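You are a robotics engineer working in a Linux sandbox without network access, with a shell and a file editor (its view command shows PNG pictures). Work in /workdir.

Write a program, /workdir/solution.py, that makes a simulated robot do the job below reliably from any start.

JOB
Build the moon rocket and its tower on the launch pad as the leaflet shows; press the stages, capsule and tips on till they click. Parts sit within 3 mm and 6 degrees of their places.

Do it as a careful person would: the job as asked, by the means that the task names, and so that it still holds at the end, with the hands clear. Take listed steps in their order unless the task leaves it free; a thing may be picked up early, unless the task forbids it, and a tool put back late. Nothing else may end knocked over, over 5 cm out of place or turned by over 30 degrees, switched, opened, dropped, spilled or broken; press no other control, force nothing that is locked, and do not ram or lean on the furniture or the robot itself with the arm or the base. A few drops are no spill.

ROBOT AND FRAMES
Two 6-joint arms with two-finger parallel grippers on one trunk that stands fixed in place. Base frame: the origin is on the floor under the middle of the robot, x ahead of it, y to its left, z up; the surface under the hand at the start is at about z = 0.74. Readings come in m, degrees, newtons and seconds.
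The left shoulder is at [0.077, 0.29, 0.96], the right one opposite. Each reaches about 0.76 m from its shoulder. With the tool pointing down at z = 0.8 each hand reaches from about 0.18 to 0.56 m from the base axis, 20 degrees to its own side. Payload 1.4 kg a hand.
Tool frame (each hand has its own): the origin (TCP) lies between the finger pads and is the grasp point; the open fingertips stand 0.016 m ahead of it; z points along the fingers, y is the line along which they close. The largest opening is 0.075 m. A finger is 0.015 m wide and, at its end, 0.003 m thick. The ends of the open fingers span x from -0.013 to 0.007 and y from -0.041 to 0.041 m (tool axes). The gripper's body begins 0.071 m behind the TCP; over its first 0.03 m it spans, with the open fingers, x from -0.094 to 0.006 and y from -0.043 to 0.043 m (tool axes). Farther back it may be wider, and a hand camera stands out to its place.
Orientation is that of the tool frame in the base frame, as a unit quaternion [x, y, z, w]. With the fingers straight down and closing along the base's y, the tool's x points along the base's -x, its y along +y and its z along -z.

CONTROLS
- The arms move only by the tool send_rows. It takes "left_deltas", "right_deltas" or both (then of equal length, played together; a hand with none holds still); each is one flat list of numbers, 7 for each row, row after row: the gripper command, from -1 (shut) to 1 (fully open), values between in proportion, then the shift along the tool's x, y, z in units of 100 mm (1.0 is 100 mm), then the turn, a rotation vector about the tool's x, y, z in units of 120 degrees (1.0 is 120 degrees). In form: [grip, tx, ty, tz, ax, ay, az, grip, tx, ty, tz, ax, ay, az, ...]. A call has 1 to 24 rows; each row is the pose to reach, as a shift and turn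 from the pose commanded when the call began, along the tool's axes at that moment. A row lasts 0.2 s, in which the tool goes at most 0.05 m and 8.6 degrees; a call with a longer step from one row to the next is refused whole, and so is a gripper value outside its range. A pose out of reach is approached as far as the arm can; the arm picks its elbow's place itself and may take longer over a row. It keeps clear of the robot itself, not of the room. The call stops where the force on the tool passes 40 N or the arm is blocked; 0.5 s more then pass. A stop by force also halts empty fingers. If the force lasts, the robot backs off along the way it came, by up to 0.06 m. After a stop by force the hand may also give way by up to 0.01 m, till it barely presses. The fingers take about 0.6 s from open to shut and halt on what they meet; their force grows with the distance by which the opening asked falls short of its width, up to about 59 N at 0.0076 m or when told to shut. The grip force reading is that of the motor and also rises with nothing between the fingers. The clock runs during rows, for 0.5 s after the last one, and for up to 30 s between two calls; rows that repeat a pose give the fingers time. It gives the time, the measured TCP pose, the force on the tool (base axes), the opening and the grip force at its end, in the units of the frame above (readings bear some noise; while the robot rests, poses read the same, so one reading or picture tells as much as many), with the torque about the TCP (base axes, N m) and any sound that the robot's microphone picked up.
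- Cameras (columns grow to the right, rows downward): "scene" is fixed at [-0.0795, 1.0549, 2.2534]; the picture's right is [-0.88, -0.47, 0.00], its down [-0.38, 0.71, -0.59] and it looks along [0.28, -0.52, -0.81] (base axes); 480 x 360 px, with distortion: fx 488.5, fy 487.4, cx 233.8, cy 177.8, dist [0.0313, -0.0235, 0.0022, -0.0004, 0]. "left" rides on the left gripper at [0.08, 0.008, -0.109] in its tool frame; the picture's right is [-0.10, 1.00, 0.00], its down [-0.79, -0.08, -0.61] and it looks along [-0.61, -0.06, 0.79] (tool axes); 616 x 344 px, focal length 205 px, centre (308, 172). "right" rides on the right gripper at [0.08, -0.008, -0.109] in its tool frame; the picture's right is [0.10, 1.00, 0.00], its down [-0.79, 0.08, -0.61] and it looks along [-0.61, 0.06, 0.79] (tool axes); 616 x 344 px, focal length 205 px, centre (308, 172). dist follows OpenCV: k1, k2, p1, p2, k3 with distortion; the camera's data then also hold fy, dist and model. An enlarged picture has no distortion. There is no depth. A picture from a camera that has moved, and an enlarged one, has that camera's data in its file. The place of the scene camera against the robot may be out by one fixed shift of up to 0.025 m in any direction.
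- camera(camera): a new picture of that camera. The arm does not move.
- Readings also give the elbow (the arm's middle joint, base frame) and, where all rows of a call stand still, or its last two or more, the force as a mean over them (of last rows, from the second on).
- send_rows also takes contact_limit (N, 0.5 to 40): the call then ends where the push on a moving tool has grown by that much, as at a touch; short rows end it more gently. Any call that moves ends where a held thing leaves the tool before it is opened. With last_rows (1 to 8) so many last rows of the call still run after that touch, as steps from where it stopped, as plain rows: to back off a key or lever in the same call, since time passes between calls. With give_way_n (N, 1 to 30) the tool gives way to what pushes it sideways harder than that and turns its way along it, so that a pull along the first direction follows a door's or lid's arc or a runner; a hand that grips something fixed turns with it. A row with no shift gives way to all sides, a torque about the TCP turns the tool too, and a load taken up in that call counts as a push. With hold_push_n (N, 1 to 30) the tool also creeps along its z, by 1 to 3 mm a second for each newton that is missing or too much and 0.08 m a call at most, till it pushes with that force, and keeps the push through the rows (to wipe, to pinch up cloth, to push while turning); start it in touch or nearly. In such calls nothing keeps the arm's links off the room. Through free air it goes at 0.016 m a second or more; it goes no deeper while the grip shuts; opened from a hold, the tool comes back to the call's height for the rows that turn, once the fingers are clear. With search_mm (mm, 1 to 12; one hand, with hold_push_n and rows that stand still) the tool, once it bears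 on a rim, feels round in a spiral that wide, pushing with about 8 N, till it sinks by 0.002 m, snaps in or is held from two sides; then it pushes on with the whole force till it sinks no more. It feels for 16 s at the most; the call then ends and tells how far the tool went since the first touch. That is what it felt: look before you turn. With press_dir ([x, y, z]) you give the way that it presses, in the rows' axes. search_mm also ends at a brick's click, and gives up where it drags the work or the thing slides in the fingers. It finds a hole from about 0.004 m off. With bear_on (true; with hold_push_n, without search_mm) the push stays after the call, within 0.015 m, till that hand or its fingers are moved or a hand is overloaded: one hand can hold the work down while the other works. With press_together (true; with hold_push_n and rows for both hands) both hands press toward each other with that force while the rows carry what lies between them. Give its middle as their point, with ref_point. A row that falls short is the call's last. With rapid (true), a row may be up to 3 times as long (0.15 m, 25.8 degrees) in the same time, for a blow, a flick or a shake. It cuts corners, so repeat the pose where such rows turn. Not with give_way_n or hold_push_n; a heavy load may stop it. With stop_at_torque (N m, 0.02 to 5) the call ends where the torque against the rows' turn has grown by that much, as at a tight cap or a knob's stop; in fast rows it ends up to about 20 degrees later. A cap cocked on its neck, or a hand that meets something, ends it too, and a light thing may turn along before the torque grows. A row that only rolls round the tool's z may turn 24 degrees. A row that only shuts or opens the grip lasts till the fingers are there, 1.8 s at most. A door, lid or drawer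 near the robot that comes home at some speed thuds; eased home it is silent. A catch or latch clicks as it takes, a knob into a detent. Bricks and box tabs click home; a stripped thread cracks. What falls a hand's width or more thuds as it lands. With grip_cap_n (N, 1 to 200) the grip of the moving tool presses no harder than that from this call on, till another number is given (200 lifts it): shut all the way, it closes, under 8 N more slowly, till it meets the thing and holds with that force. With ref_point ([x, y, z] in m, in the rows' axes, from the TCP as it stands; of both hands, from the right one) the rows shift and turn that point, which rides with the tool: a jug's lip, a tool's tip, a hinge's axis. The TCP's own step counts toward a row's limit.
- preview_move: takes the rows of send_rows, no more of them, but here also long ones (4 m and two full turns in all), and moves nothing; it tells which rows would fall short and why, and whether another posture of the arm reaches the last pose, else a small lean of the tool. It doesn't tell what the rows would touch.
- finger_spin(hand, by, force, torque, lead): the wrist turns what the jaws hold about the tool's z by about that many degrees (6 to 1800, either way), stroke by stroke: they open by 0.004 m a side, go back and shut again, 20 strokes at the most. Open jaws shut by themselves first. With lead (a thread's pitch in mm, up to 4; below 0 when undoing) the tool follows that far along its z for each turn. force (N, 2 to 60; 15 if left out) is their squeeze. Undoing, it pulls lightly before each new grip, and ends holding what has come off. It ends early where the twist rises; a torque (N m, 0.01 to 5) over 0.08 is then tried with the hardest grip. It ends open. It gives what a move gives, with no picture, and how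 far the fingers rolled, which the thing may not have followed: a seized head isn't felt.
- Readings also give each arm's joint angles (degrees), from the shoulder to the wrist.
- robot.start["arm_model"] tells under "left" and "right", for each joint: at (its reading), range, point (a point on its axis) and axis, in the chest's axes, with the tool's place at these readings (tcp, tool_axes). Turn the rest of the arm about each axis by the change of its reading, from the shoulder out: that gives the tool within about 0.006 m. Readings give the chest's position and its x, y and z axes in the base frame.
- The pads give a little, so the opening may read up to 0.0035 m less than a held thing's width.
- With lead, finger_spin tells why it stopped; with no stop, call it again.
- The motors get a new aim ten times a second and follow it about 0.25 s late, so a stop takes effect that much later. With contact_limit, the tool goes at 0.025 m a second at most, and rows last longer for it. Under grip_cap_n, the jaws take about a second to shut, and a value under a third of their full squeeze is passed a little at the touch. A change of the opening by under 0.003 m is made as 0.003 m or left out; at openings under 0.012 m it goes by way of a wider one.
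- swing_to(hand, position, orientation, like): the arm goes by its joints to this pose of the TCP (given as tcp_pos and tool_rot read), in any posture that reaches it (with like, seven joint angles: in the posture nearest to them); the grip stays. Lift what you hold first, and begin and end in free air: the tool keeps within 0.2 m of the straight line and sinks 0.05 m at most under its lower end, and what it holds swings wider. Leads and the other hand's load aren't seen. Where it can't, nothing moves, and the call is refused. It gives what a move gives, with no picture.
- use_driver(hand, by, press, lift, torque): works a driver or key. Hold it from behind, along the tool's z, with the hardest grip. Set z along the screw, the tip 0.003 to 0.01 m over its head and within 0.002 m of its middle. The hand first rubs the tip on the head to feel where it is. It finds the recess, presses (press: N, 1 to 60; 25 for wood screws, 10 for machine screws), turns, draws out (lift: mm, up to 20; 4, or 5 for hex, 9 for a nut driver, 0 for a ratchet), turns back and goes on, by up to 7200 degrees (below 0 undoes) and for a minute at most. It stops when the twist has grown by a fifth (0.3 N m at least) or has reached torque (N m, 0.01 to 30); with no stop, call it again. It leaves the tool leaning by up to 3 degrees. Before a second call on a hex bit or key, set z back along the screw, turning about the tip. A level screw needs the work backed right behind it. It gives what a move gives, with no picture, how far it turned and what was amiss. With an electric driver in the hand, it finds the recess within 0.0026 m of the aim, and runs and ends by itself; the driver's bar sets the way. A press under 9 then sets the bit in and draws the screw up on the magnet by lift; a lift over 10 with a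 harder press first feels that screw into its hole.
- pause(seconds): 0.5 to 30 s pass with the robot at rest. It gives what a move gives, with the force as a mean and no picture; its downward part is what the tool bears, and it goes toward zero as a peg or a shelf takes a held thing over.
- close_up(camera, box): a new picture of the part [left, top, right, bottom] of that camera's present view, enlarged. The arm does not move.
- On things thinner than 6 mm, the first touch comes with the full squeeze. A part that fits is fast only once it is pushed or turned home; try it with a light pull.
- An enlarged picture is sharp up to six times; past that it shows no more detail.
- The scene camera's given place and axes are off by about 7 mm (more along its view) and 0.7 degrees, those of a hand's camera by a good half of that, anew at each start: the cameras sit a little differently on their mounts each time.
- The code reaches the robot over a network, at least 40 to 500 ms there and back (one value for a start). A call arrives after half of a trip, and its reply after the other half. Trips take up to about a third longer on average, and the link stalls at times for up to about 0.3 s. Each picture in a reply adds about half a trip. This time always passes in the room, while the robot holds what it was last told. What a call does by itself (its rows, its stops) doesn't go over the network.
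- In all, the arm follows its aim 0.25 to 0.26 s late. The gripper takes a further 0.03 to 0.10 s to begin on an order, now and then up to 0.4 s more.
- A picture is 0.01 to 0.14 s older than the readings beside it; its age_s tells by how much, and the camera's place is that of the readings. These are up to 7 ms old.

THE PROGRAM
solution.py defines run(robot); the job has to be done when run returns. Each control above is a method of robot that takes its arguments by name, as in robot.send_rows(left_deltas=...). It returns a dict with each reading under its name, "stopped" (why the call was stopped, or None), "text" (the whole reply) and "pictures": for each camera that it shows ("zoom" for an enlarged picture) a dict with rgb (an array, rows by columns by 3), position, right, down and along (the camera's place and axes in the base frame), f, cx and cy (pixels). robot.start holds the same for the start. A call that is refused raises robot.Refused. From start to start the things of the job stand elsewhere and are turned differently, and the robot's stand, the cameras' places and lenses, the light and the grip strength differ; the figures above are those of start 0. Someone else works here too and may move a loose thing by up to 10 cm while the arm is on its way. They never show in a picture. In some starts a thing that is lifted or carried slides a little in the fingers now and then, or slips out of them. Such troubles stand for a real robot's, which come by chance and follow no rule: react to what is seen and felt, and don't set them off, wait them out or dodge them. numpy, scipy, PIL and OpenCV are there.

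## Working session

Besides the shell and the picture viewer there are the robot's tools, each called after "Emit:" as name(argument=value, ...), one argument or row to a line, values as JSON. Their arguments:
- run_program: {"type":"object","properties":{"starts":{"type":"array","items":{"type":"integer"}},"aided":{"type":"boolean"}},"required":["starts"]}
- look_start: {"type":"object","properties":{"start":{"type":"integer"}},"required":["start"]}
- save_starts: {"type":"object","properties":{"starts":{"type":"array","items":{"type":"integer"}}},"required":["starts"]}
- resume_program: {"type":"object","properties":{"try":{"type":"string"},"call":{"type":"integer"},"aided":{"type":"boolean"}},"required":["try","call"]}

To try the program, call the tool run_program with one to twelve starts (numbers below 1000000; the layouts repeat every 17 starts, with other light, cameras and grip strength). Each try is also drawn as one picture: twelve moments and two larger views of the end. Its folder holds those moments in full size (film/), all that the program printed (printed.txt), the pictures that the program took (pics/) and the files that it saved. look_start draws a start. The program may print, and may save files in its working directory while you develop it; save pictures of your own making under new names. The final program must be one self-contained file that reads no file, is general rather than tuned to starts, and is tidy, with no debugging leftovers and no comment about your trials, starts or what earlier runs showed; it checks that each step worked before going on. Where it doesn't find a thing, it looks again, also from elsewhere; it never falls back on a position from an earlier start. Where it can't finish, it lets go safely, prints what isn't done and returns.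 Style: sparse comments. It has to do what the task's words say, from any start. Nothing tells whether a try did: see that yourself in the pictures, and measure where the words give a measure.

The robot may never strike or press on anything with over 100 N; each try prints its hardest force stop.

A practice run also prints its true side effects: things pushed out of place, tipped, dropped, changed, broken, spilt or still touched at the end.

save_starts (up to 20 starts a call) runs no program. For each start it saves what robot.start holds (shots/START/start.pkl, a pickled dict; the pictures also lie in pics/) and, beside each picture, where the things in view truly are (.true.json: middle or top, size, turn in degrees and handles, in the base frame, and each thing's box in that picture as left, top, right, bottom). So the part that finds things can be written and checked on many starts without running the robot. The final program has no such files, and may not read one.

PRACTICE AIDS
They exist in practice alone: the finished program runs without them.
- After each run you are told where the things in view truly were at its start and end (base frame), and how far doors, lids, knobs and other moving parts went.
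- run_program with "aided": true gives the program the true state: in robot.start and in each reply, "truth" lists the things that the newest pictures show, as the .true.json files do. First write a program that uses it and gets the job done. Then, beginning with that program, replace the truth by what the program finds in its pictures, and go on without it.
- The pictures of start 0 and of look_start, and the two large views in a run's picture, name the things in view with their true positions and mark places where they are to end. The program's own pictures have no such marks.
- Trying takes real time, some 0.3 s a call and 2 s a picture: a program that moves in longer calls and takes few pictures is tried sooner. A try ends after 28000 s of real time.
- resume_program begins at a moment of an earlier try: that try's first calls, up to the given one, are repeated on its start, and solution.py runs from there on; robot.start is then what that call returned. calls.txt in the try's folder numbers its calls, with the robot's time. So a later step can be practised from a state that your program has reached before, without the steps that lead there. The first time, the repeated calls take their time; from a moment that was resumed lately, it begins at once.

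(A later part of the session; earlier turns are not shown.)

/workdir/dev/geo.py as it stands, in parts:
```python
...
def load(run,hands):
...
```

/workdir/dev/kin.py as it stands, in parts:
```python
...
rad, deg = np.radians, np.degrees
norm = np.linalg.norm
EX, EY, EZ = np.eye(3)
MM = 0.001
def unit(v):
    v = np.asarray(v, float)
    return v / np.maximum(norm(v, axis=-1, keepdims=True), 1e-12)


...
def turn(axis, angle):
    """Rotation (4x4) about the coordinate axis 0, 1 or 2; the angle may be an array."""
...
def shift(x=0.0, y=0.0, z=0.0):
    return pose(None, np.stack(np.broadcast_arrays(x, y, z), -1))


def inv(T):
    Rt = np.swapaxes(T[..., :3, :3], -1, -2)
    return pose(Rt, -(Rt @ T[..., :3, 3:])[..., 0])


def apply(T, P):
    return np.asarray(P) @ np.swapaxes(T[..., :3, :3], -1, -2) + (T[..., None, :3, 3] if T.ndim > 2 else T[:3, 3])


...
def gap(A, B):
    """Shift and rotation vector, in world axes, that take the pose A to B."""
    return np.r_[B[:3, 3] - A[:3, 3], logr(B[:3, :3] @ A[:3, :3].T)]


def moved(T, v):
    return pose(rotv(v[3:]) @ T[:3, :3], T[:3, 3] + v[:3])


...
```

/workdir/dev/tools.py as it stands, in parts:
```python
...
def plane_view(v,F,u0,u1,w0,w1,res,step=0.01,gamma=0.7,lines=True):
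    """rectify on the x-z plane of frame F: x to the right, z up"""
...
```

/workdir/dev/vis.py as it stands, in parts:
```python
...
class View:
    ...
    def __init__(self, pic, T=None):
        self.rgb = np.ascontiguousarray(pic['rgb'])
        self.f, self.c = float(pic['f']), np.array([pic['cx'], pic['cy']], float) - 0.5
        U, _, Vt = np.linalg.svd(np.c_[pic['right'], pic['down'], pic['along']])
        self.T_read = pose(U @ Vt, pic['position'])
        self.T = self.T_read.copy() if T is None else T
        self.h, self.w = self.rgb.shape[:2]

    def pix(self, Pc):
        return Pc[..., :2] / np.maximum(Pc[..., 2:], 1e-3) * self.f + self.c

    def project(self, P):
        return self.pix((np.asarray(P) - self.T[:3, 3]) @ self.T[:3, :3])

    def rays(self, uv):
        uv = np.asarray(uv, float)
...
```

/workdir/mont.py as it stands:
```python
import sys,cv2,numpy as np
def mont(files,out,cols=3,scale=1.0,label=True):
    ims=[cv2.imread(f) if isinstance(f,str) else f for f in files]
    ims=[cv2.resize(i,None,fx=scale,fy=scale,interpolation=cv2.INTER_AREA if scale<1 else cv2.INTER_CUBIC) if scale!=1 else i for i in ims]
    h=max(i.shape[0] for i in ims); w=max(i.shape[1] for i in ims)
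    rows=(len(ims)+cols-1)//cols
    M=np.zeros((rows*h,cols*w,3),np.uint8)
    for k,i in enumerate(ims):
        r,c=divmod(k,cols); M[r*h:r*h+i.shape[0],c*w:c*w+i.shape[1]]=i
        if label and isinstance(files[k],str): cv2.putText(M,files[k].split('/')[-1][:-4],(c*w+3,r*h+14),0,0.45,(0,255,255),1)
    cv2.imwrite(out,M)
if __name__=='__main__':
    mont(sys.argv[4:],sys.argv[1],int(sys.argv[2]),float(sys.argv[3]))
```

View /workdir/pics/a.png

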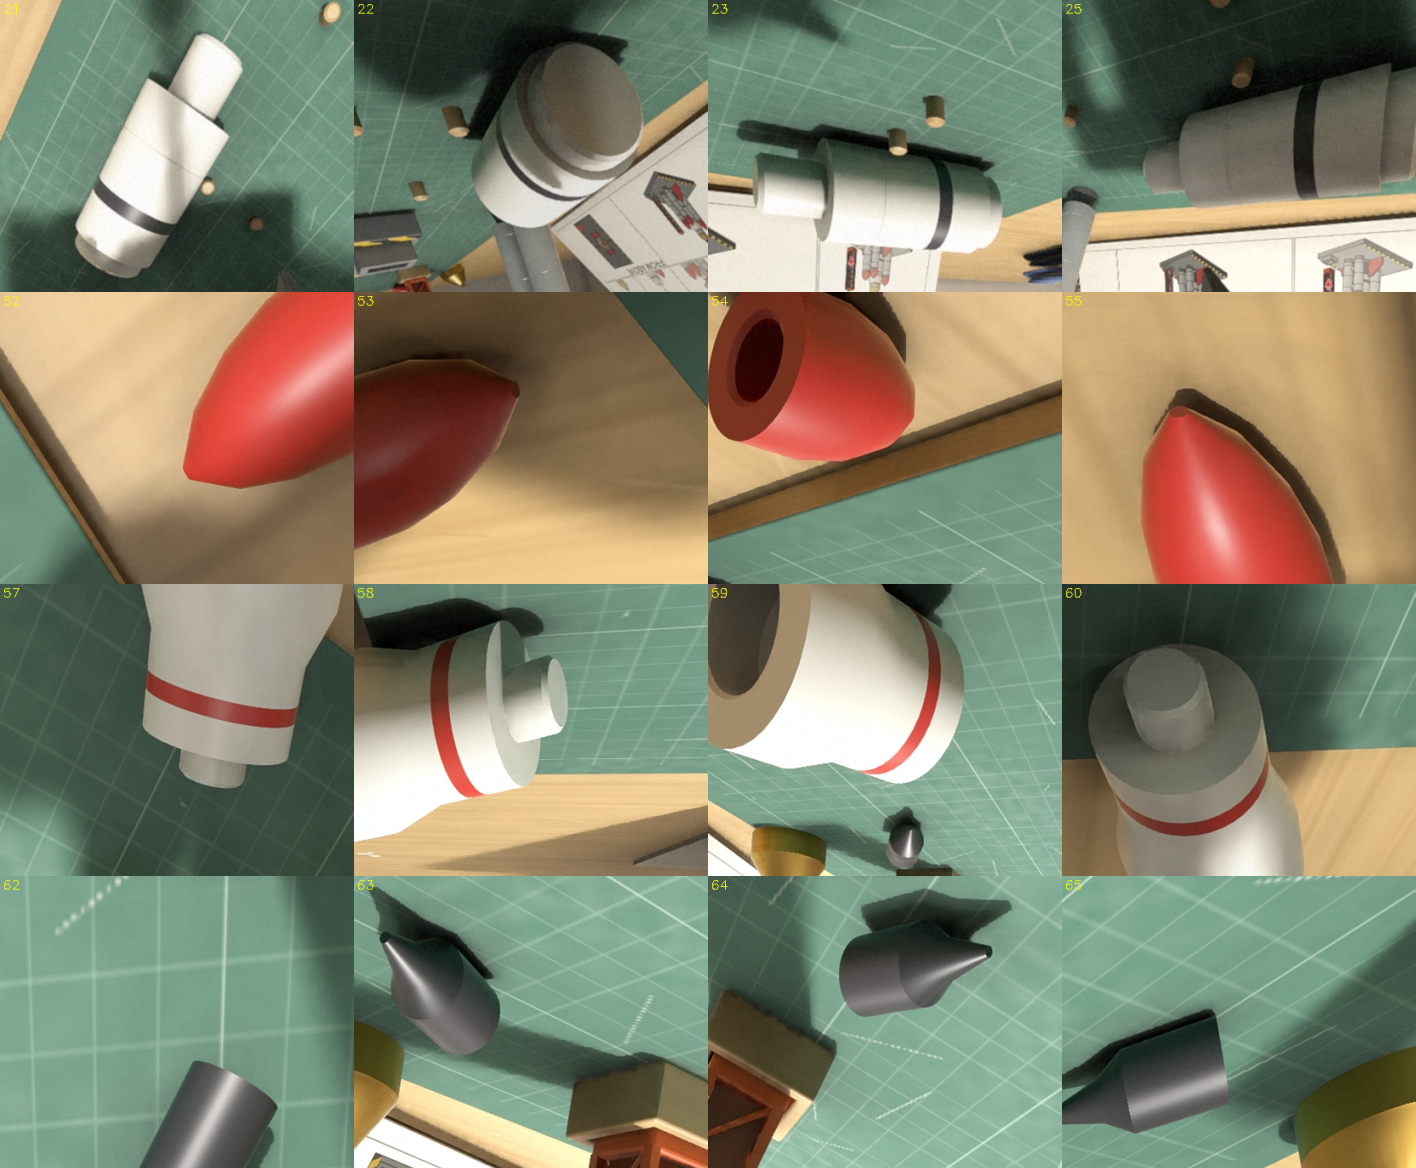

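View /workdir/pics/b.png

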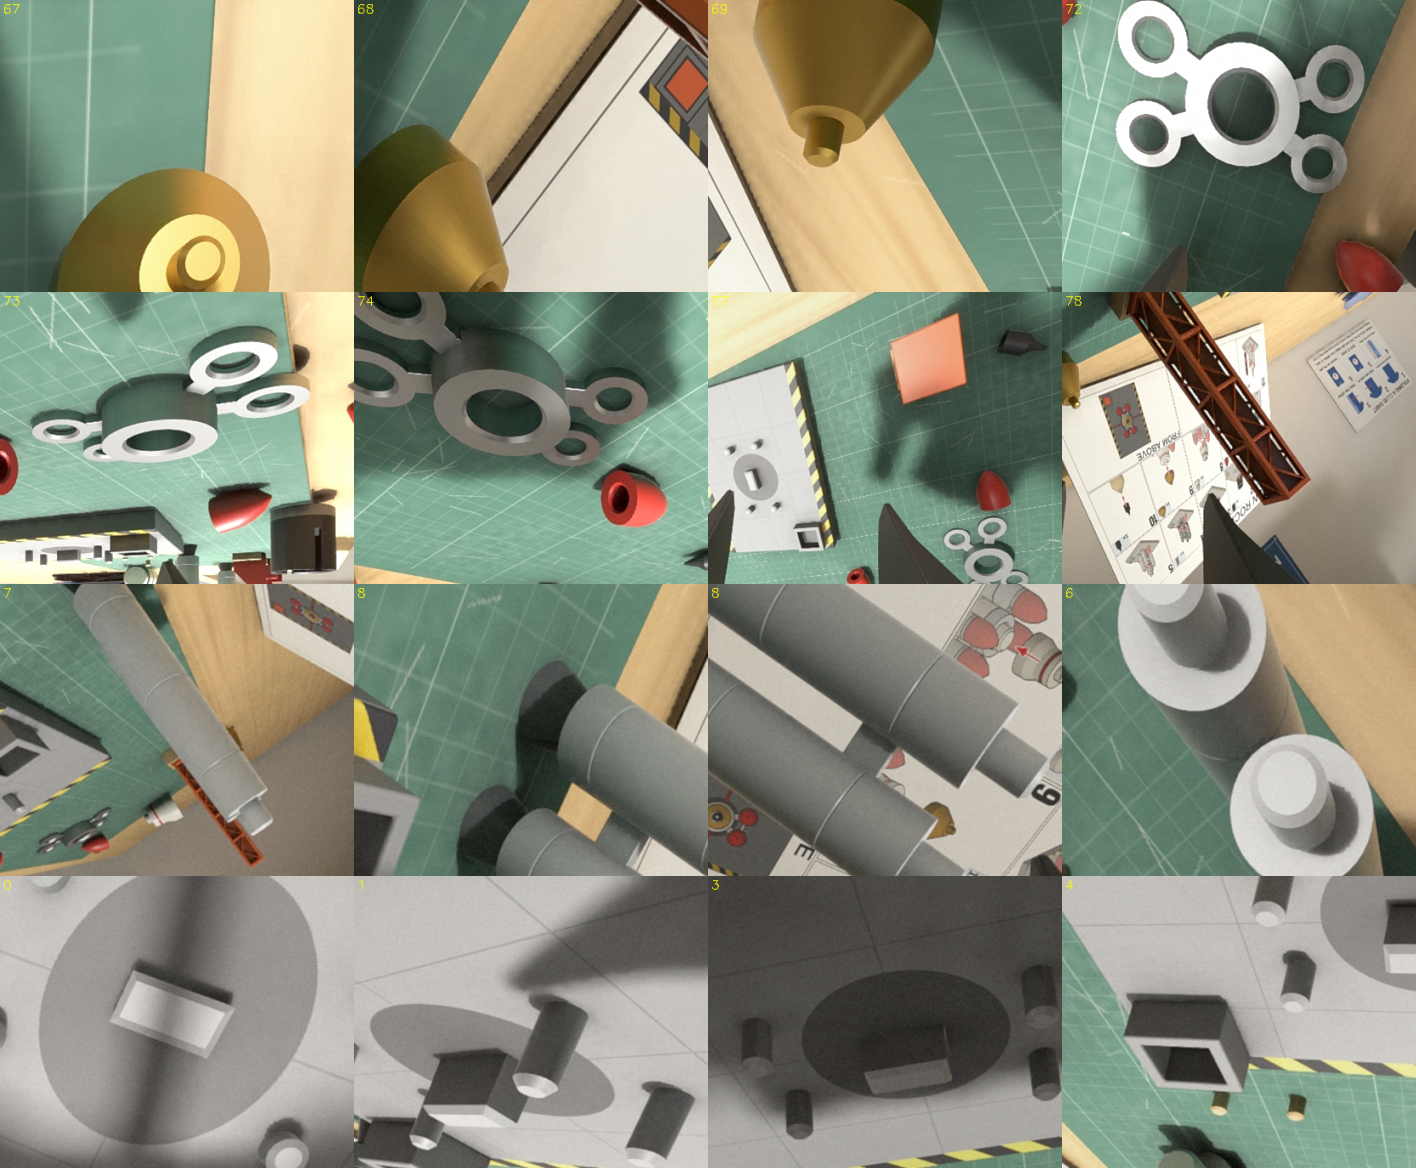

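```bash
cd /workdir/dev; cat > shapes.py <<'EOF'
from vis import *
from scipy.spatial import ConvexHull


class Shape:
    """A rigid body made of turned and flat-faced pieces, given in millimetres."""

    def __init__(self):
        self.solids, self.cones, self.rows = [], [], []

    def line(self, a, b, n1, n2=None, step=2.0):
        a, b = np.array(a, float), np.array(b, float)
        k = max(1, int(round(norm(b - a) / step)))
        P = a + (b - a) * (np.arange(k)[:, None] + 0.5) / k
        self.rows.append(np.c_[P * MM, np.tile(np.r_[unit(b - a), unit(n1), unit(n1 if n2 is None else n2)], (k, 1))])
        return self

    def circle(self, r, z, n1, n2=None, at=(0, 0), keep=None, step=2.0):
        """n1 and n2 are the (outward, upward) normals of the faces that meet in the circle."""
        a = np.linspace(0, 2 * np.pi, max(16, int(2 * np.pi * r / step)), endpoint=False) + 0.05
        out = np.c_[np.cos(a), np.sin(a), 0 * a]
        P = out * r + (*at, z)
        rows = np.c_[P * MM, np.cross(EZ, out), unit(out * n1[0] + EZ * n1[1]), unit(out * (n2 or n1)[0] + EZ * (n2 or n1)[1])]
        self.rows.append(rows if keep is None else rows[keep(P)])
        return self

    def solid(self, points):
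        planes = np.unique(np.round(ConvexHull(np.array(points, float) * MM).equations, 6), axis=0)
        self.solids.append((planes, np.array(points, float) * MM))
        return self

    def lathe(self, profile, at=(0, 0), smooth=25, keep=None):
        """The profile runs from the bottom to the top as (radius, height) pairs."""
        p = np.array([(0, profile[0][1]), *profile, (0, profile[-1][1])], float)
        d = unit(np.diff(p, axis=0))
        n = np.c_[d[:, 1], -d[:, 0]]
        ring = np.c_[np.cos(np.arange(12) * np.pi / 6), np.sin(np.arange(12) * np.pi / 6)]
        piece = []
        for i in range(1, len(p) - 1):
            if d[i - 1] @ d[i] < np.cos(rad(smooth)):
                self.circle(p[i, 0], p[i, 1], tuple(n[i - 1]), tuple(n[i]), at, keep)
            if p[i + 1, 1] > p[i, 1]:
                self.cones.append(np.r_[at, p[i], p[i + 1]] * MM)
            piece.append(np.c_[ring * p[i, 0] + at, np.full(12, p[i, 1])])
            if i == len(p) - 2 or d[i - 1, 0] * d[i, 1] - d[i - 1, 1] * d[i, 0] < -1e-6:
                if np.ptp(np.vstack(piece)[:, 2]) > 0:
                    self.solid(np.vstack(piece))
                piece = piece[-1:]
        return self

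    def prism(self, outline, axis, low, high, edges=True):
        """A convex outline, counter-clockwise about the given coordinate axis, drawn out along it."""
        ends = [np.roll(np.c_[np.full(len(outline), c), outline], axis, 1) for c in (low, high)]
        e = np.eye(3)[axis]
        side = unit(np.cross(np.roll(ends[0], -1, 0) - ends[0], e))
        for i in range(len(outline) if edges else 0):
            self.line(ends[0][i], ends[1][i], side[i - 1], side[i])
            for V, n in zip(ends, (-e, e)):
                self.line(V[i], V[(i + 1) % len(V)], side[i], n)
        return self.solid(np.vstack(ends))

    def box(self, x0, x1, y0, y1, z0, z1, edges=True):
        return self.prism([(x0, y0), (x1, y0), (x1, y1), (x0, y1)], 2, z0, z1, edges)

    def loop(self, corners, z, n=EZ):
        for a, b in zip(corners, corners[1:] + corners[:1]):
            self.line((*a, z), (*b, z), n)
        return self

    def done(self):
        self.edges = np.vstack(self.rows) if self.rows else np.zeros((0, 12))
        self.cones = np.array(self.cones).reshape(-1, 6)
        self.planes = np.vstack([s[0] for s in self.solids]).astype(np.float32)
        self.first = np.cumsum([0] + [len(s[0]) for s in self.solids[:-1]])
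        self.points = np.vstack([s[1] for s in self.solids])
        self.low, self.high = self.points.min(0), self.points.max(0)
        self.middle = (self.low + self.high) / 2
        self.radius = norm(self.points - self.middle, axis=1).max()
        return self

    def hides(self, P, eye, slack=0.0004):
        """Which of the points lie behind the body as seen from the eye; all in the body's frame."""
        out = np.zeros(len(P), bool)
        d = P - eye
        t = np.clip((d @ (self.middle - eye)) / (d * d).sum(1), 0, 1)
        near = norm(eye + d * t[:, None] - self.middle, axis=1) < self.radius + max(0, -slack)
        if near.any():
            a = P[near].astype(np.float32) @ self.planes[:, :3].T + (self.planes[:, 3] + np.float32(slack))
            b = self.planes[:, :3] @ eye.astype(np.float32) + (self.planes[:, 3] + np.float32(slack))
            with np.errstate(divide='ignore', invalid='ignore'):
                t = a / (a - b)
            enter = np.maximum.reduceat(np.where(a > 0, np.where(b > 0, 2, t), 0), self.first, axis=1)
            leave = np.minimum.reduceat(np.where((b > 0) & (a <= 0), t, 1), self.first, axis=1)
            out[near] = (enter < leave).any(1)
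        return out

    def outline(self, eye):
        """Points and directions of the edges and contours that face the eye."""
        E = self.edges
        to_eye = unit(eye - E[:, :3])
        facing = np.maximum((E[:, 6:9] * to_eye).sum(1), (E[:, 9:12] * to_eye).sum(1)) > 0.03
        P, D = [E[facing, :3]], [E[facing, 3:6]]
        for x, y, r0, z0, r1, z1 in self.cones:
            c = (r0 + (r1 - r0) * (eye[2] - z0) / (z1 - z0)) / np.hypot(eye[0] - x, eye[1] - y)
            if abs(c) < 0.98:
                k = max(1, int(np.hypot(z1 - z0, r1 - r0) / 0.0015))
                for a in np.arctan2(eye[1] - y, eye[0] - x) + np.array([-1, 1]) * np.arccos(c):
                    A, B = (np.array([x + r * np.cos(a), y + r * np.sin(a), z]) for r, z in ((r0, z0), (r1, z1)))
                    P.append(A + (B - A) * (np.arange(k)[:, None] + 0.5) / k)
                    D.append(np.tile(unit(B - A), (k, 1)))
        return np.vstack(P), np.vstack(D)


def visible_outline(shape, T, view, others=(), most=400):
    eye = view.T[:3, 3]
    P, D = shape.outline(apply(inv(T), eye))
    W = apply(T, P)
    uv = view.project(W)
    keep = np.nonzero((uv > 3).all(1) & (uv < (view.w - 4, view.h - 4)).all(1) & ((W - eye) @ view.T[:3, 2] > 0.02))[0]
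    keep = keep[np.linspace(0, len(keep) - 1, min(len(keep), 2 * most)).astype(int)]
    keep = keep[~shape.hides(P[keep], apply(inv(T), eye))]
    for other, To, *slack in (*others, *view.near):
        keep = keep[~other.hides(apply(inv(To), W[keep]), apply(inv(To), eye), *slack)]
    keep = keep[np.linspace(0, len(keep) - 1, min(len(keep), most)).astype(int)]
    return P[keep], D[keep]


def edge_profiles(view, uv, n, reach):
    """Edge strength along each normal, within reach pixels either way; also the step between samples."""
    step = max(1.0, reach / 7)
    image = view.blurred(step)
    k = np.arange(-int(np.ceil(reach / step)) - 2, int(np.ceil(reach / step)) + 3) * step
    at = (uv[:, None] + n[:, None] * k[:, None]).astype(np.float32)
    side = (n[:, None, ::-1] * (1, -1) * 1.3 * step).astype(np.float32)
    v = sum(cv2.remap(image, at + s * side, None, cv2.INTER_LINEAR, borderMode=cv2.BORDER_REPLICATE) for s in (-1, 0, 1)) / 3
    level = cv2.blur(v, (7, 1), borderType=cv2.BORDER_REPLICATE)[:, 1:-1] + 18
    g = (v[:, 2:] - v[:, :-2]) / level
    mean = g.mean(2)
    return np.sqrt(mean ** 2 + 3 * ((g - mean[..., None]) ** 2).sum(2)), k[1:-1], step


def find_edges(view, uv, n, reach):
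    """Offsets and strengths of the three best edges on each normal."""
    g, k, step = edge_profiles(view, uv, n, reach)
    a, b, c = g[:, :-2], g[:, 1:-1], g[:, 2:]
    peak = np.where((b >= a) & (b > c), b, 0)
    offset = k[1:-1] + step * 0.5 * (a - c) / np.minimum(a - 2 * b + c, -1e-6)
    best = np.argsort(-peak, axis=1)[:, :3]
    peak, offset = np.take_along_axis(peak, best, 1), np.take_along_axis(offset, best, 1)
    power = peak ** 2 / (peak ** 2 + 0.07 ** 2) * np.sqrt(peak / (peak.max(1, keepdims=True) + 1e-6))
    return np.where(peak > 0, offset, 0), power


def edge_rows(shape, T, view, P, D):
    W = apply(T, P)
    uv = view.project(W)
    tangent = view.project(W + 1e-4 * D @ T[:3, :3].T) - uv
    n = unit(tangent)[:, ::-1] * (1, -1)
    Pc = apply(inv(view.T), W)
    g = np.c_[n, -(n * Pc[:, :2]).sum(1) / Pc[:, 2]] * (view.f / Pc[:, 2:]) @ view.T[:3, :3].T
    seen = np.clip(norm(tangent, axis=1) / 1e-4 * Pc[:, 2] / view.f, 0, 1)
    return uv, n, np.c_[g, np.cross(W - apply(T, shape.middle), g)], seen


class Fit:
    def __init__(self, T, score, count, cov):
        self.T, self.score, self.count, self.cov = T, score, count, cov


def fit_pose(shape, T, views, spread=(0.01,) * 3 + (0.2,) * 3, reach=0.005, others=(), most=300, axes=None, fine=2.5):
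    """Moves the shape till its outline lies on the pictures' edges. spread: how far the first guess may be out."""
    T0, centre = T, shape.middle
    A = np.kron(np.eye(2), np.eye(3) if axes is None else axes)
    prior = A @ np.diag(np.asarray(spread, float) ** -2) @ A.T
    scale = [v.f / norm(apply(T, centre) - v.T[:3, 3]) for v in views]
    steps = max(1, int(np.ceil(np.log(max(reach * max(scale) / fine, 1.01)) / np.log(1.7))))
    H, hit, count = prior, 0.0, 0.0
    for it in range(steps + 2):
        if it in (0, 2, steps):
            samples = [visible_outline(shape, T, v, others, most if it >= steps else most // 2) for v in views]
        J, offset, power, width, seen = [], [], [], [], []
        for v, (P, D), s in zip(views, samples, scale):
            if len(P) > 5:
                px = max(fine, reach * s / 1.7 ** it) if it < steps else fine
                uv, n, rows, w = edge_rows(shape, T, v, P, D)
                o, p = find_edges(v, uv, n, px)
                J.append(rows), offset.append(o), power.append(p), width.append(np.full(len(P), px)), seen.append(w)
        if not J:
            return Fit(T0, 0.0, 0, np.linalg.inv(prior))
        J, offset, power, width, seen = map(np.concatenate, (J, offset, power, width, seen))
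        back = gap(T @ shift(*centre), T0 @ shift(*centre))
        x = np.zeros(6)
        for narrow in (0.6, 0.4, 0.28, 0.22):
            sigma = width * narrow
            like = power * np.exp(-0.5 * ((offset - (J @ x)[:, None]) / sigma[:, None]) ** 2)
            total = like.sum(1)
            w = seen * total / (total + 0.15) / (sigma ** 2 + 0.5) / 6
            H = prior + (J.T * w) @ J
            x = np.linalg.solve(H, prior @ back + J.T @ (w * (like * offset).sum(1) / (total + 1e-9)))
        T = moved(T @ shift(*centre), x) @ shift(*-centre)
        hit = (power * np.exp(-0.5 * ((offset - (J @ x)[:, None]) / 0.8) ** 2)).max(1) @ seen
        count = seen.sum()
    return Fit(T, hit / max(count, 1), count, np.linalg.inv(H))
EOF
python3 - <<'EOF'
s=open('vis.py').read()
s=s.replace("        self.h, self.w = self.rgb.shape[:2]\n","""        self.h, self.w = self.rgb.shape[:2]
        self.near, self.cache = [], {}

    def blurred(self, step):
        level = int(round(np.log2(step) * 1.5))
        if level not in self.cache:
            self.cache[level] = cv2.GaussianBlur(self.rgb.astype(np.float32), (0, 0), 0.7 * 2 ** (level / 1.5))
        return self.cache[level]
""")
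open('vis.py','w').write(s)
EOF
cat > parts.py <<'EOF'
from shapes import *
UP, DOWNWARD, OUT = (0, 1), (0, -1), (1, 0)
def pad_shape(d):
    h=d['h']
    s = Shape().box(-100, 100, -75, 75, 0, h)
    for x in (-d['px'], d['px']):
        for y in (-d['py'], d['py']):
            s.lathe([(d['pr'], h), (d['pr'], d['ph'] - d['pc']), (d['pr'] - d['pc'], d['ph'])], (x, y))
    s.box(-d['kx'], d['kx'], -d['ky'], d['ky'], h, d['kh'] - d['kc'])
    a,b=d['kx']-d['kc'],d['ky']-d['kc']
    s.loop([(-a,-b),(a,-b),(a,b),(-a,b)],d['kh'])
    s.circle(d['disc'], h, UP)
    x,y,o,i=d['sx'],d['sy'],d['so'],d['si']
    s.box(x-o,x+o,y-o,y+o,h,d['sh'])
    s.loop([(x-i,y-i),(x+i,y-i),(x+i,y+i),(x-i,y+i)],d['sh'])
    for y in (-d['st'],d['st']): s.line((-100,y,h),(100,y,h),EZ)
    return s.done()
DIM=dict(pad=dict(h=16,px=38,py=17,pr=4,ph=28,pc=1.2,kx=12,ky=6,kh=28,kc=1.2,disc=28,sx=78,sy=53,so=17,si=12,sh=32,st=66))
MAKE=dict(pad=pad_shape)
EOF
cat >> tools.py <<'EOF'
from shapes import *
def draw(v,items,scale=1,gamma=0.8,others=()):
    im=np.ascontiguousarray((255*(v.rgb[:,:,::-1]/255.)**gamma).astype(np.uint8))
    if scale!=1: im=cv2.resize(im,None,fx=scale,fy=scale,interpolation=cv2.INTER_CUBIC)
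    for k,(s,T) in enumerate(items):
        P,D=visible_outline(s,T,v,list(others)+[o for j,o in enumerate(items) if j!=k],1500)
        for p in (v.project(apply(T,P))+0.5)*scale-0.5: cv2.circle(im,(int(p[0]*16),int(p[1]*16)),10,(255,0,255),-1,cv2.LINE_AA,4)
    return im
EOF
cat > t8.py <<'EOF'
from tools import *
D=pickle.load(open('geo.pkl','rb'))
ims=[]
for k in (0,26):
    d=D[k]; t=d['thing']; F=shift(*t['centre'][:2],0.748+0.016)@turn(2,rad(t['yaw']+(1 if k==0 else 0)))@turn(0,-np.pi/2)
    ims.append(plane_view(d['v'][1],F,-0.125,0.125,-0.1,0.1,0.00036,0.02))
mont(ims,'../pics/a.png',2)
EOF
python3 geo.py >/dev/null 2>&1; python3 t8.py
```

```text
(no output)
```

View /workdir/pics/a.png

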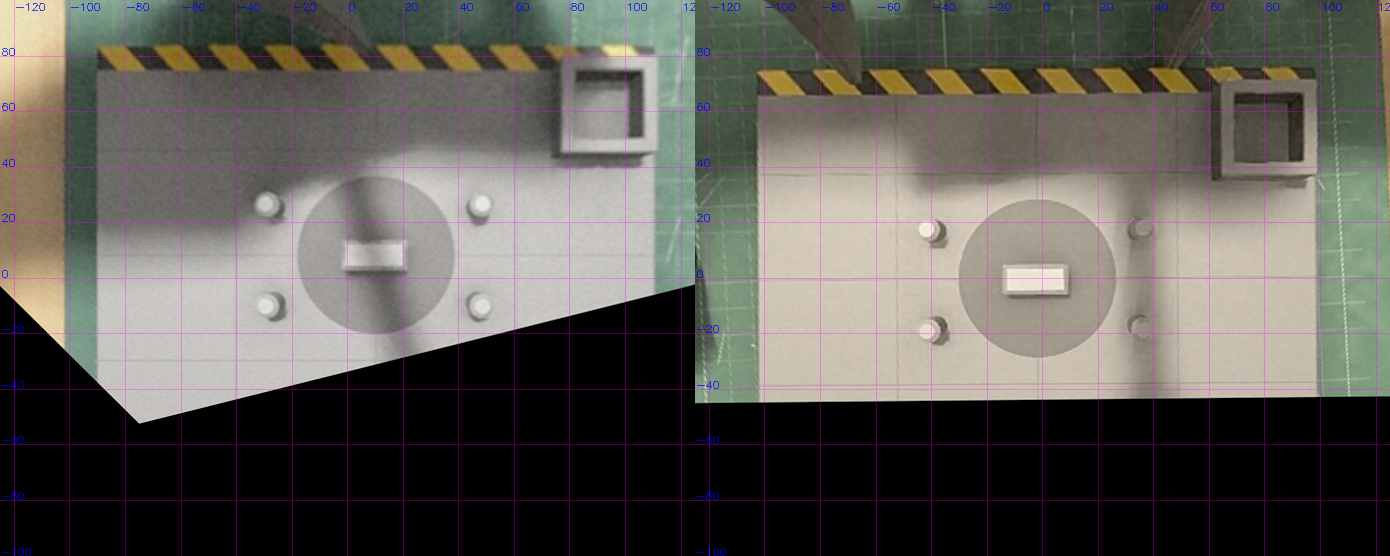

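```bash
cd /workdir; ls; ls dev; wc -l dev/*.py; cat dev/kin.py
```

```text
dev
mont.py
pics
runs
shots
solution.py
start0
__pycache__
geo.pkl
geo.py
grid006.pkl
kin.py
parts.py
rob.py
shapes.py
t1.py
t2.py
t3.py
t4.py
t5.py
t6.py
t7.py
t8.py
tools.py
vis.py
   27 dev/geo.py
  202 dev/kin.py
   19 dev/parts.py
  101 dev/rob.py
  203 dev/shapes.py
   11 dev/t1.py
   18 dev/t2.py
   39 dev/t3.py
   16 dev/t4.py
    6 dev/t5.py
   13 dev/t6.py
    9 dev/t7.py
    7 dev/t8.py
   34 dev/tools.py
  140 dev/vis.py
  845 total
import numpy as np
from scipy.spatial.transform import Rotation as Rot

rad, deg = np.radians, np.degrees
norm = np.linalg.norm
EX, EY, EZ = np.eye(3)
MM = 0.001


def unit(v):
    v = np.asarray(v, float)
    return v / np.maximum(norm(v, axis=-1, keepdims=True), 1e-12)


def rotv(v):
    return Rot.from_rotvec(np.asarray(v, float)).as_matrix()


def logr(R):
    return Rot.from_matrix(R).as_rotvec()


def turn(axis, angle):
    """Rotation (4x4) about the coordinate axis 0, 1 or 2; the angle may be an array."""
    angle = np.asarray(angle, float)
    T = np.zeros(angle.shape + (4, 4))
    i, j = (axis + 1) % 3, (axis + 2) % 3
    T[..., axis, axis] = T[..., 3, 3] = 1
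    T[..., i, i] = T[..., j, j] = np.cos(angle)
    T[..., j, i] = np.sin(angle)
    T[..., i, j] = -np.sin(angle)
    return T


def pose(R=None, p=(0, 0, 0)):
    R, p = np.eye(3) if R is None else np.asarray(R), np.asarray(p, float)
    T = np.zeros(np.broadcast_shapes(R.shape[:-2], p.shape[:-1]) + (4, 4))
    T[..., :3, :3], T[..., :3, 3], T[..., 3, 3] = R, p, 1
    return T


def shift(x=0.0, y=0.0, z=0.0):
    return pose(None, np.stack(np.broadcast_arrays(x, y, z), -1))


def inv(T):
    Rt = np.swapaxes(T[..., :3, :3], -1, -2)
    return pose(Rt, -(Rt @ T[..., :3, 3:])[..., 0])


def apply(T, P):
    return np.asarray(P) @ np.swapaxes(T[..., :3, :3], -1, -2) + (T[..., None, :3, 3] if T.ndim > 2 else T[:3, 3])


def twist(v):
    return pose(rotv(v[3:]), v[:3])


def gap(A, B):
    """Shift and rotation vector, in world axes, that take the pose A to B."""
    return np.r_[B[:3, 3] - A[:3, 3], logr(B[:3, :3] @ A[:3, :3].T)]


def moved(T, v):
    return pose(rotv(v[3:]) @ T[:3, :3], T[:3, 3] + v[:3])


def frame_z(z, x_hint, p):
    z = unit(z)
    y = unit(np.cross(z, x_hint))
    return pose(np.stack([np.cross(y, z), y, z + 0 * y], -1), p)


def wrap(a, period=2 * np.pi):
    return (a + period / 2) % period - period / 2


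UPPER, FORE, FORE_OFF, WRIST, TOOL, TOOL_OFF = 0.264, 0.245, 0.06, 0.0737, 0.1666, 0.044
BASE = {'left': np.array([0.06, 0.3, 0.96]), 'right': np.array([0.06, -0.3, 0.96])}
SIDE = {'left': 1, 'right': -1}
Q_MIN, Q_MAX = rad([-148, -88, 16, -88, -88, -118]), rad([148, 118, 175, 88, 88, 118])
AXES = (2, 1, 1, 1, 0, 2)
LINKS = [shift(0.02), shift(z=UPPER), shift(-FORE_OFF, 0, FORE), shift(z=WRIST), shift(z=TOOL), shift(TOOL_OFF)]


def frames(hand, q):
    """Frames of the six joints (yaw, shoulder, elbow, pitch, side, roll) and of the TCP."""
    T, out = pose(None, BASE[hand]), []
    for j in range(6):
        T = T @ turn(AXES[j], q[..., j])
        out.append(T)
        T = T @ LINKS[j]
    return out + [T]


def fk(hand, q):
    return frames(hand, q)[-1]


def jacobian(hand, q, point=None):
    F = frames(hand, q)
    point = F[6][:3, 3] if point is None else point
    axes = np.array([F[j][:3, AXES[j]] for j in range(6)])
    return np.vstack([np.cross(axes, point - np.array([f[:3, 3] for f in F[:6]])).T, axes.T])


def ik(hand, T):
    """Joint angles, elbow up; NaN where the pose is out of reach."""
    z = T[..., :3, 2]
    w = T[..., :3, 3] - TOOL_OFF * T[..., :3, 0] - TOOL * z - BASE[hand]
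    yaw = np.arctan2(w[..., 1], w[..., 0])
    ahead = z[..., 0] * np.cos(yaw) + z[..., 1] * np.sin(yaw)
    side = np.arcsin(np.clip(z[..., 0] * np.sin(yaw) - z[..., 1] * np.cos(yaw), -1, 1))
    pitch = wrap(np.arctan2(ahead, z[..., 2]) - 2.2) + 2.2
    r = np.hypot(w[..., 0], w[..., 1]) - 0.02 - WRIST * np.sin(pitch)
    h = w[..., 2] - WRIST * np.cos(pitch)
    fore = np.hypot(FORE, FORE_OFF)
    c = (r * r + h * h - UPPER ** 2 - fore ** 2) / (2 * UPPER * fore)
    bend = np.where(np.abs(c) <= 1, np.arccos(np.clip(c, -1, 1)), np.nan)
    shoulder = np.arctan2(r, h) - np.arctan2(fore * np.sin(bend), UPPER + fore * c)
    elbow = bend + np.arctan2(FORE_OFF, FORE)
    M = inv(turn(2, yaw) @ turn(1, pitch) @ turn(0, side)) @ T
    return np.stack([yaw, shoulder, elbow, pitch - shoulder - elbow, side, np.arctan2(M[..., 1, 0], M[..., 0, 0])], -1)


def joint_room(q):
    return np.nan_to_num(np.minimum(q - Q_MIN, Q_MAX - q), nan=-1).min(-1)


def q_to_reading(hand, q):
    s, d = SIDE[hand], deg(q)
    return [float(a) for a in (-s * d[0], d[1], 0.0, d[2], d[3], 90 - s * d[4], -s * d[5])]


def tcp(r, hand):
    return pose(Rot.from_quat(r[hand + '_tool_rot']).as_matrix(), r[hand + '_tcp_pos'])


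LINK_MASS = (0, 1.47, 0.98, 0.47, 0.4, 0.8)


def weight_torque(hand, q):
    F = frames(hand, q)
    P, x, z = [f[:3, 3] for f in F], F[5][:3, 0], F[5][:3, 2]
    com = np.array([P[1], (P[1] + P[2]) / 2, (P[2] + P[3]) / 2, (P[3] + P[4]) / 2, P[4] + 0.02 * z, P[4] + 0.07 * z + 0.01 * x])
    pull = -9.81 * np.array(LINK_MASS)[:, None] * EZ
    return np.array([np.cross(com[j:] - P[j], pull[j:]).sum(0) @ F[j][:3, AXES[j]] for j in range(6)])


class Calibration:
    """Where an arm and its camera truly are, given the readings: fitted to camera poses seen on the mat."""
    MEAN = np.r_[0, 0, -0.003, 0, rad(-0.8), 0, np.zeros(12), rad([0, 0.045, 0.05, 0.33, 0.75, 0.5]), rad([-0.23, -0.05, -0.02, -0.01, -0.08, -0.06])]
    SPREAD = np.r_[0.02, 0.006, 0.004, rad([0.3, 0.6, 2.5]), rad([0.01, 0.5, 0.5, 2.2, 1.8, 1.5]), [0.004] * 3, rad([0.5, 0.7, 0.7]),
                   rad([0.001, 0.01, 0.03, 0.08, 0.15, 0.4]), rad([0.05, 0.02, 0.02, 0.02, 0.03, 0.02])]
    NOISE = np.r_[0.0004, 0.0005, 0.0004, rad([0.06, 0.06, 0.08])]

    def __init__(self, hand):
        self.hand, self.p, self.seen = hand, self.MEAN.copy(), []
        self.cov = np.diag(self.SPREAD ** 2)

    def bend(self, q, lag, load=None):
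        """The transform that takes a pose as read to the true one."""
        p, load = self.p, weight_torque(self.hand, q) if load is None else load
        at = pose(None, BASE[self.hand])
        return at @ twist(p[:6]) @ inv(at) @ fk(self.hand, q + p[6:12] + p[18:24] * load + p[24:30] * lag) @ inv(fk(self.hand, q))

    def camera(self, q, lag, C_read, load=None):
        return self.bend(q, lag, load) @ C_read @ twist(self.p[12:18])

    def slopes(self, q, lag, C, load):
        J = jacobian(self.hand, q, C[:3, 3])
        arm = C[:3, 3] - BASE[self.hand]
        base = np.block([[np.eye(3), np.cross(np.eye(3), arm).T], [np.zeros((3, 3)), np.eye(3)]])
        return np.hstack([base, J, np.kron(np.eye(2), C[:3, :3]), J * load, J * lag])

    def doubt(self, q, lag, C):
        J = self.slopes(q, lag, C, weight_torque(self.hand, q))
        return np.sqrt(np.diag(J @ self.cov @ J.T) + self.NOISE ** 2)

    def add(self, q, lag, C_read, C_seen, x_period):
        self.seen.append((q, lag, C_read, C_seen, x_period, weight_torque(self.hand, q)))
        self.fit()

    def fit(self):
        for with_y in (0, 1) if len(self.seen) < 12 else (1,):
            for _ in range(2):
                H = np.diag(self.SPREAD ** -2.0)
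                g = H @ (self.MEAN - self.p)
                rows = []
                for q, lag, C_read, C_seen, x_period, load in self.seen:
                    C = self.camera(q, lag, C_read, load)
                    rows.append((gap(C, C_seen), self.slopes(q, lag, C, load), x_period))
                centre = np.angle(sum(np.exp(2j * np.pi * e[1] / 0.01) for e, _, _ in rows)) / (2 * np.pi) * 0.01
                for e, J, x_period in rows:
                    e[0], e[1] = wrap(e[0], x_period), wrap(e[1] - centre, 0.01) + centre
                    w = self.NOISE ** -2.0 * np.r_[1, with_y, 1, 1, 1, 1]
                    if len(rows) > 5:
                        w = w / np.sqrt(1 + (e / self.NOISE / 3) ** 2)
                    H += (J.T * w) @ J
                    g += J.T @ (w * e)
                self.cov = np.linalg.inv(H)
                self.p = self.p + self.cov @ g
```

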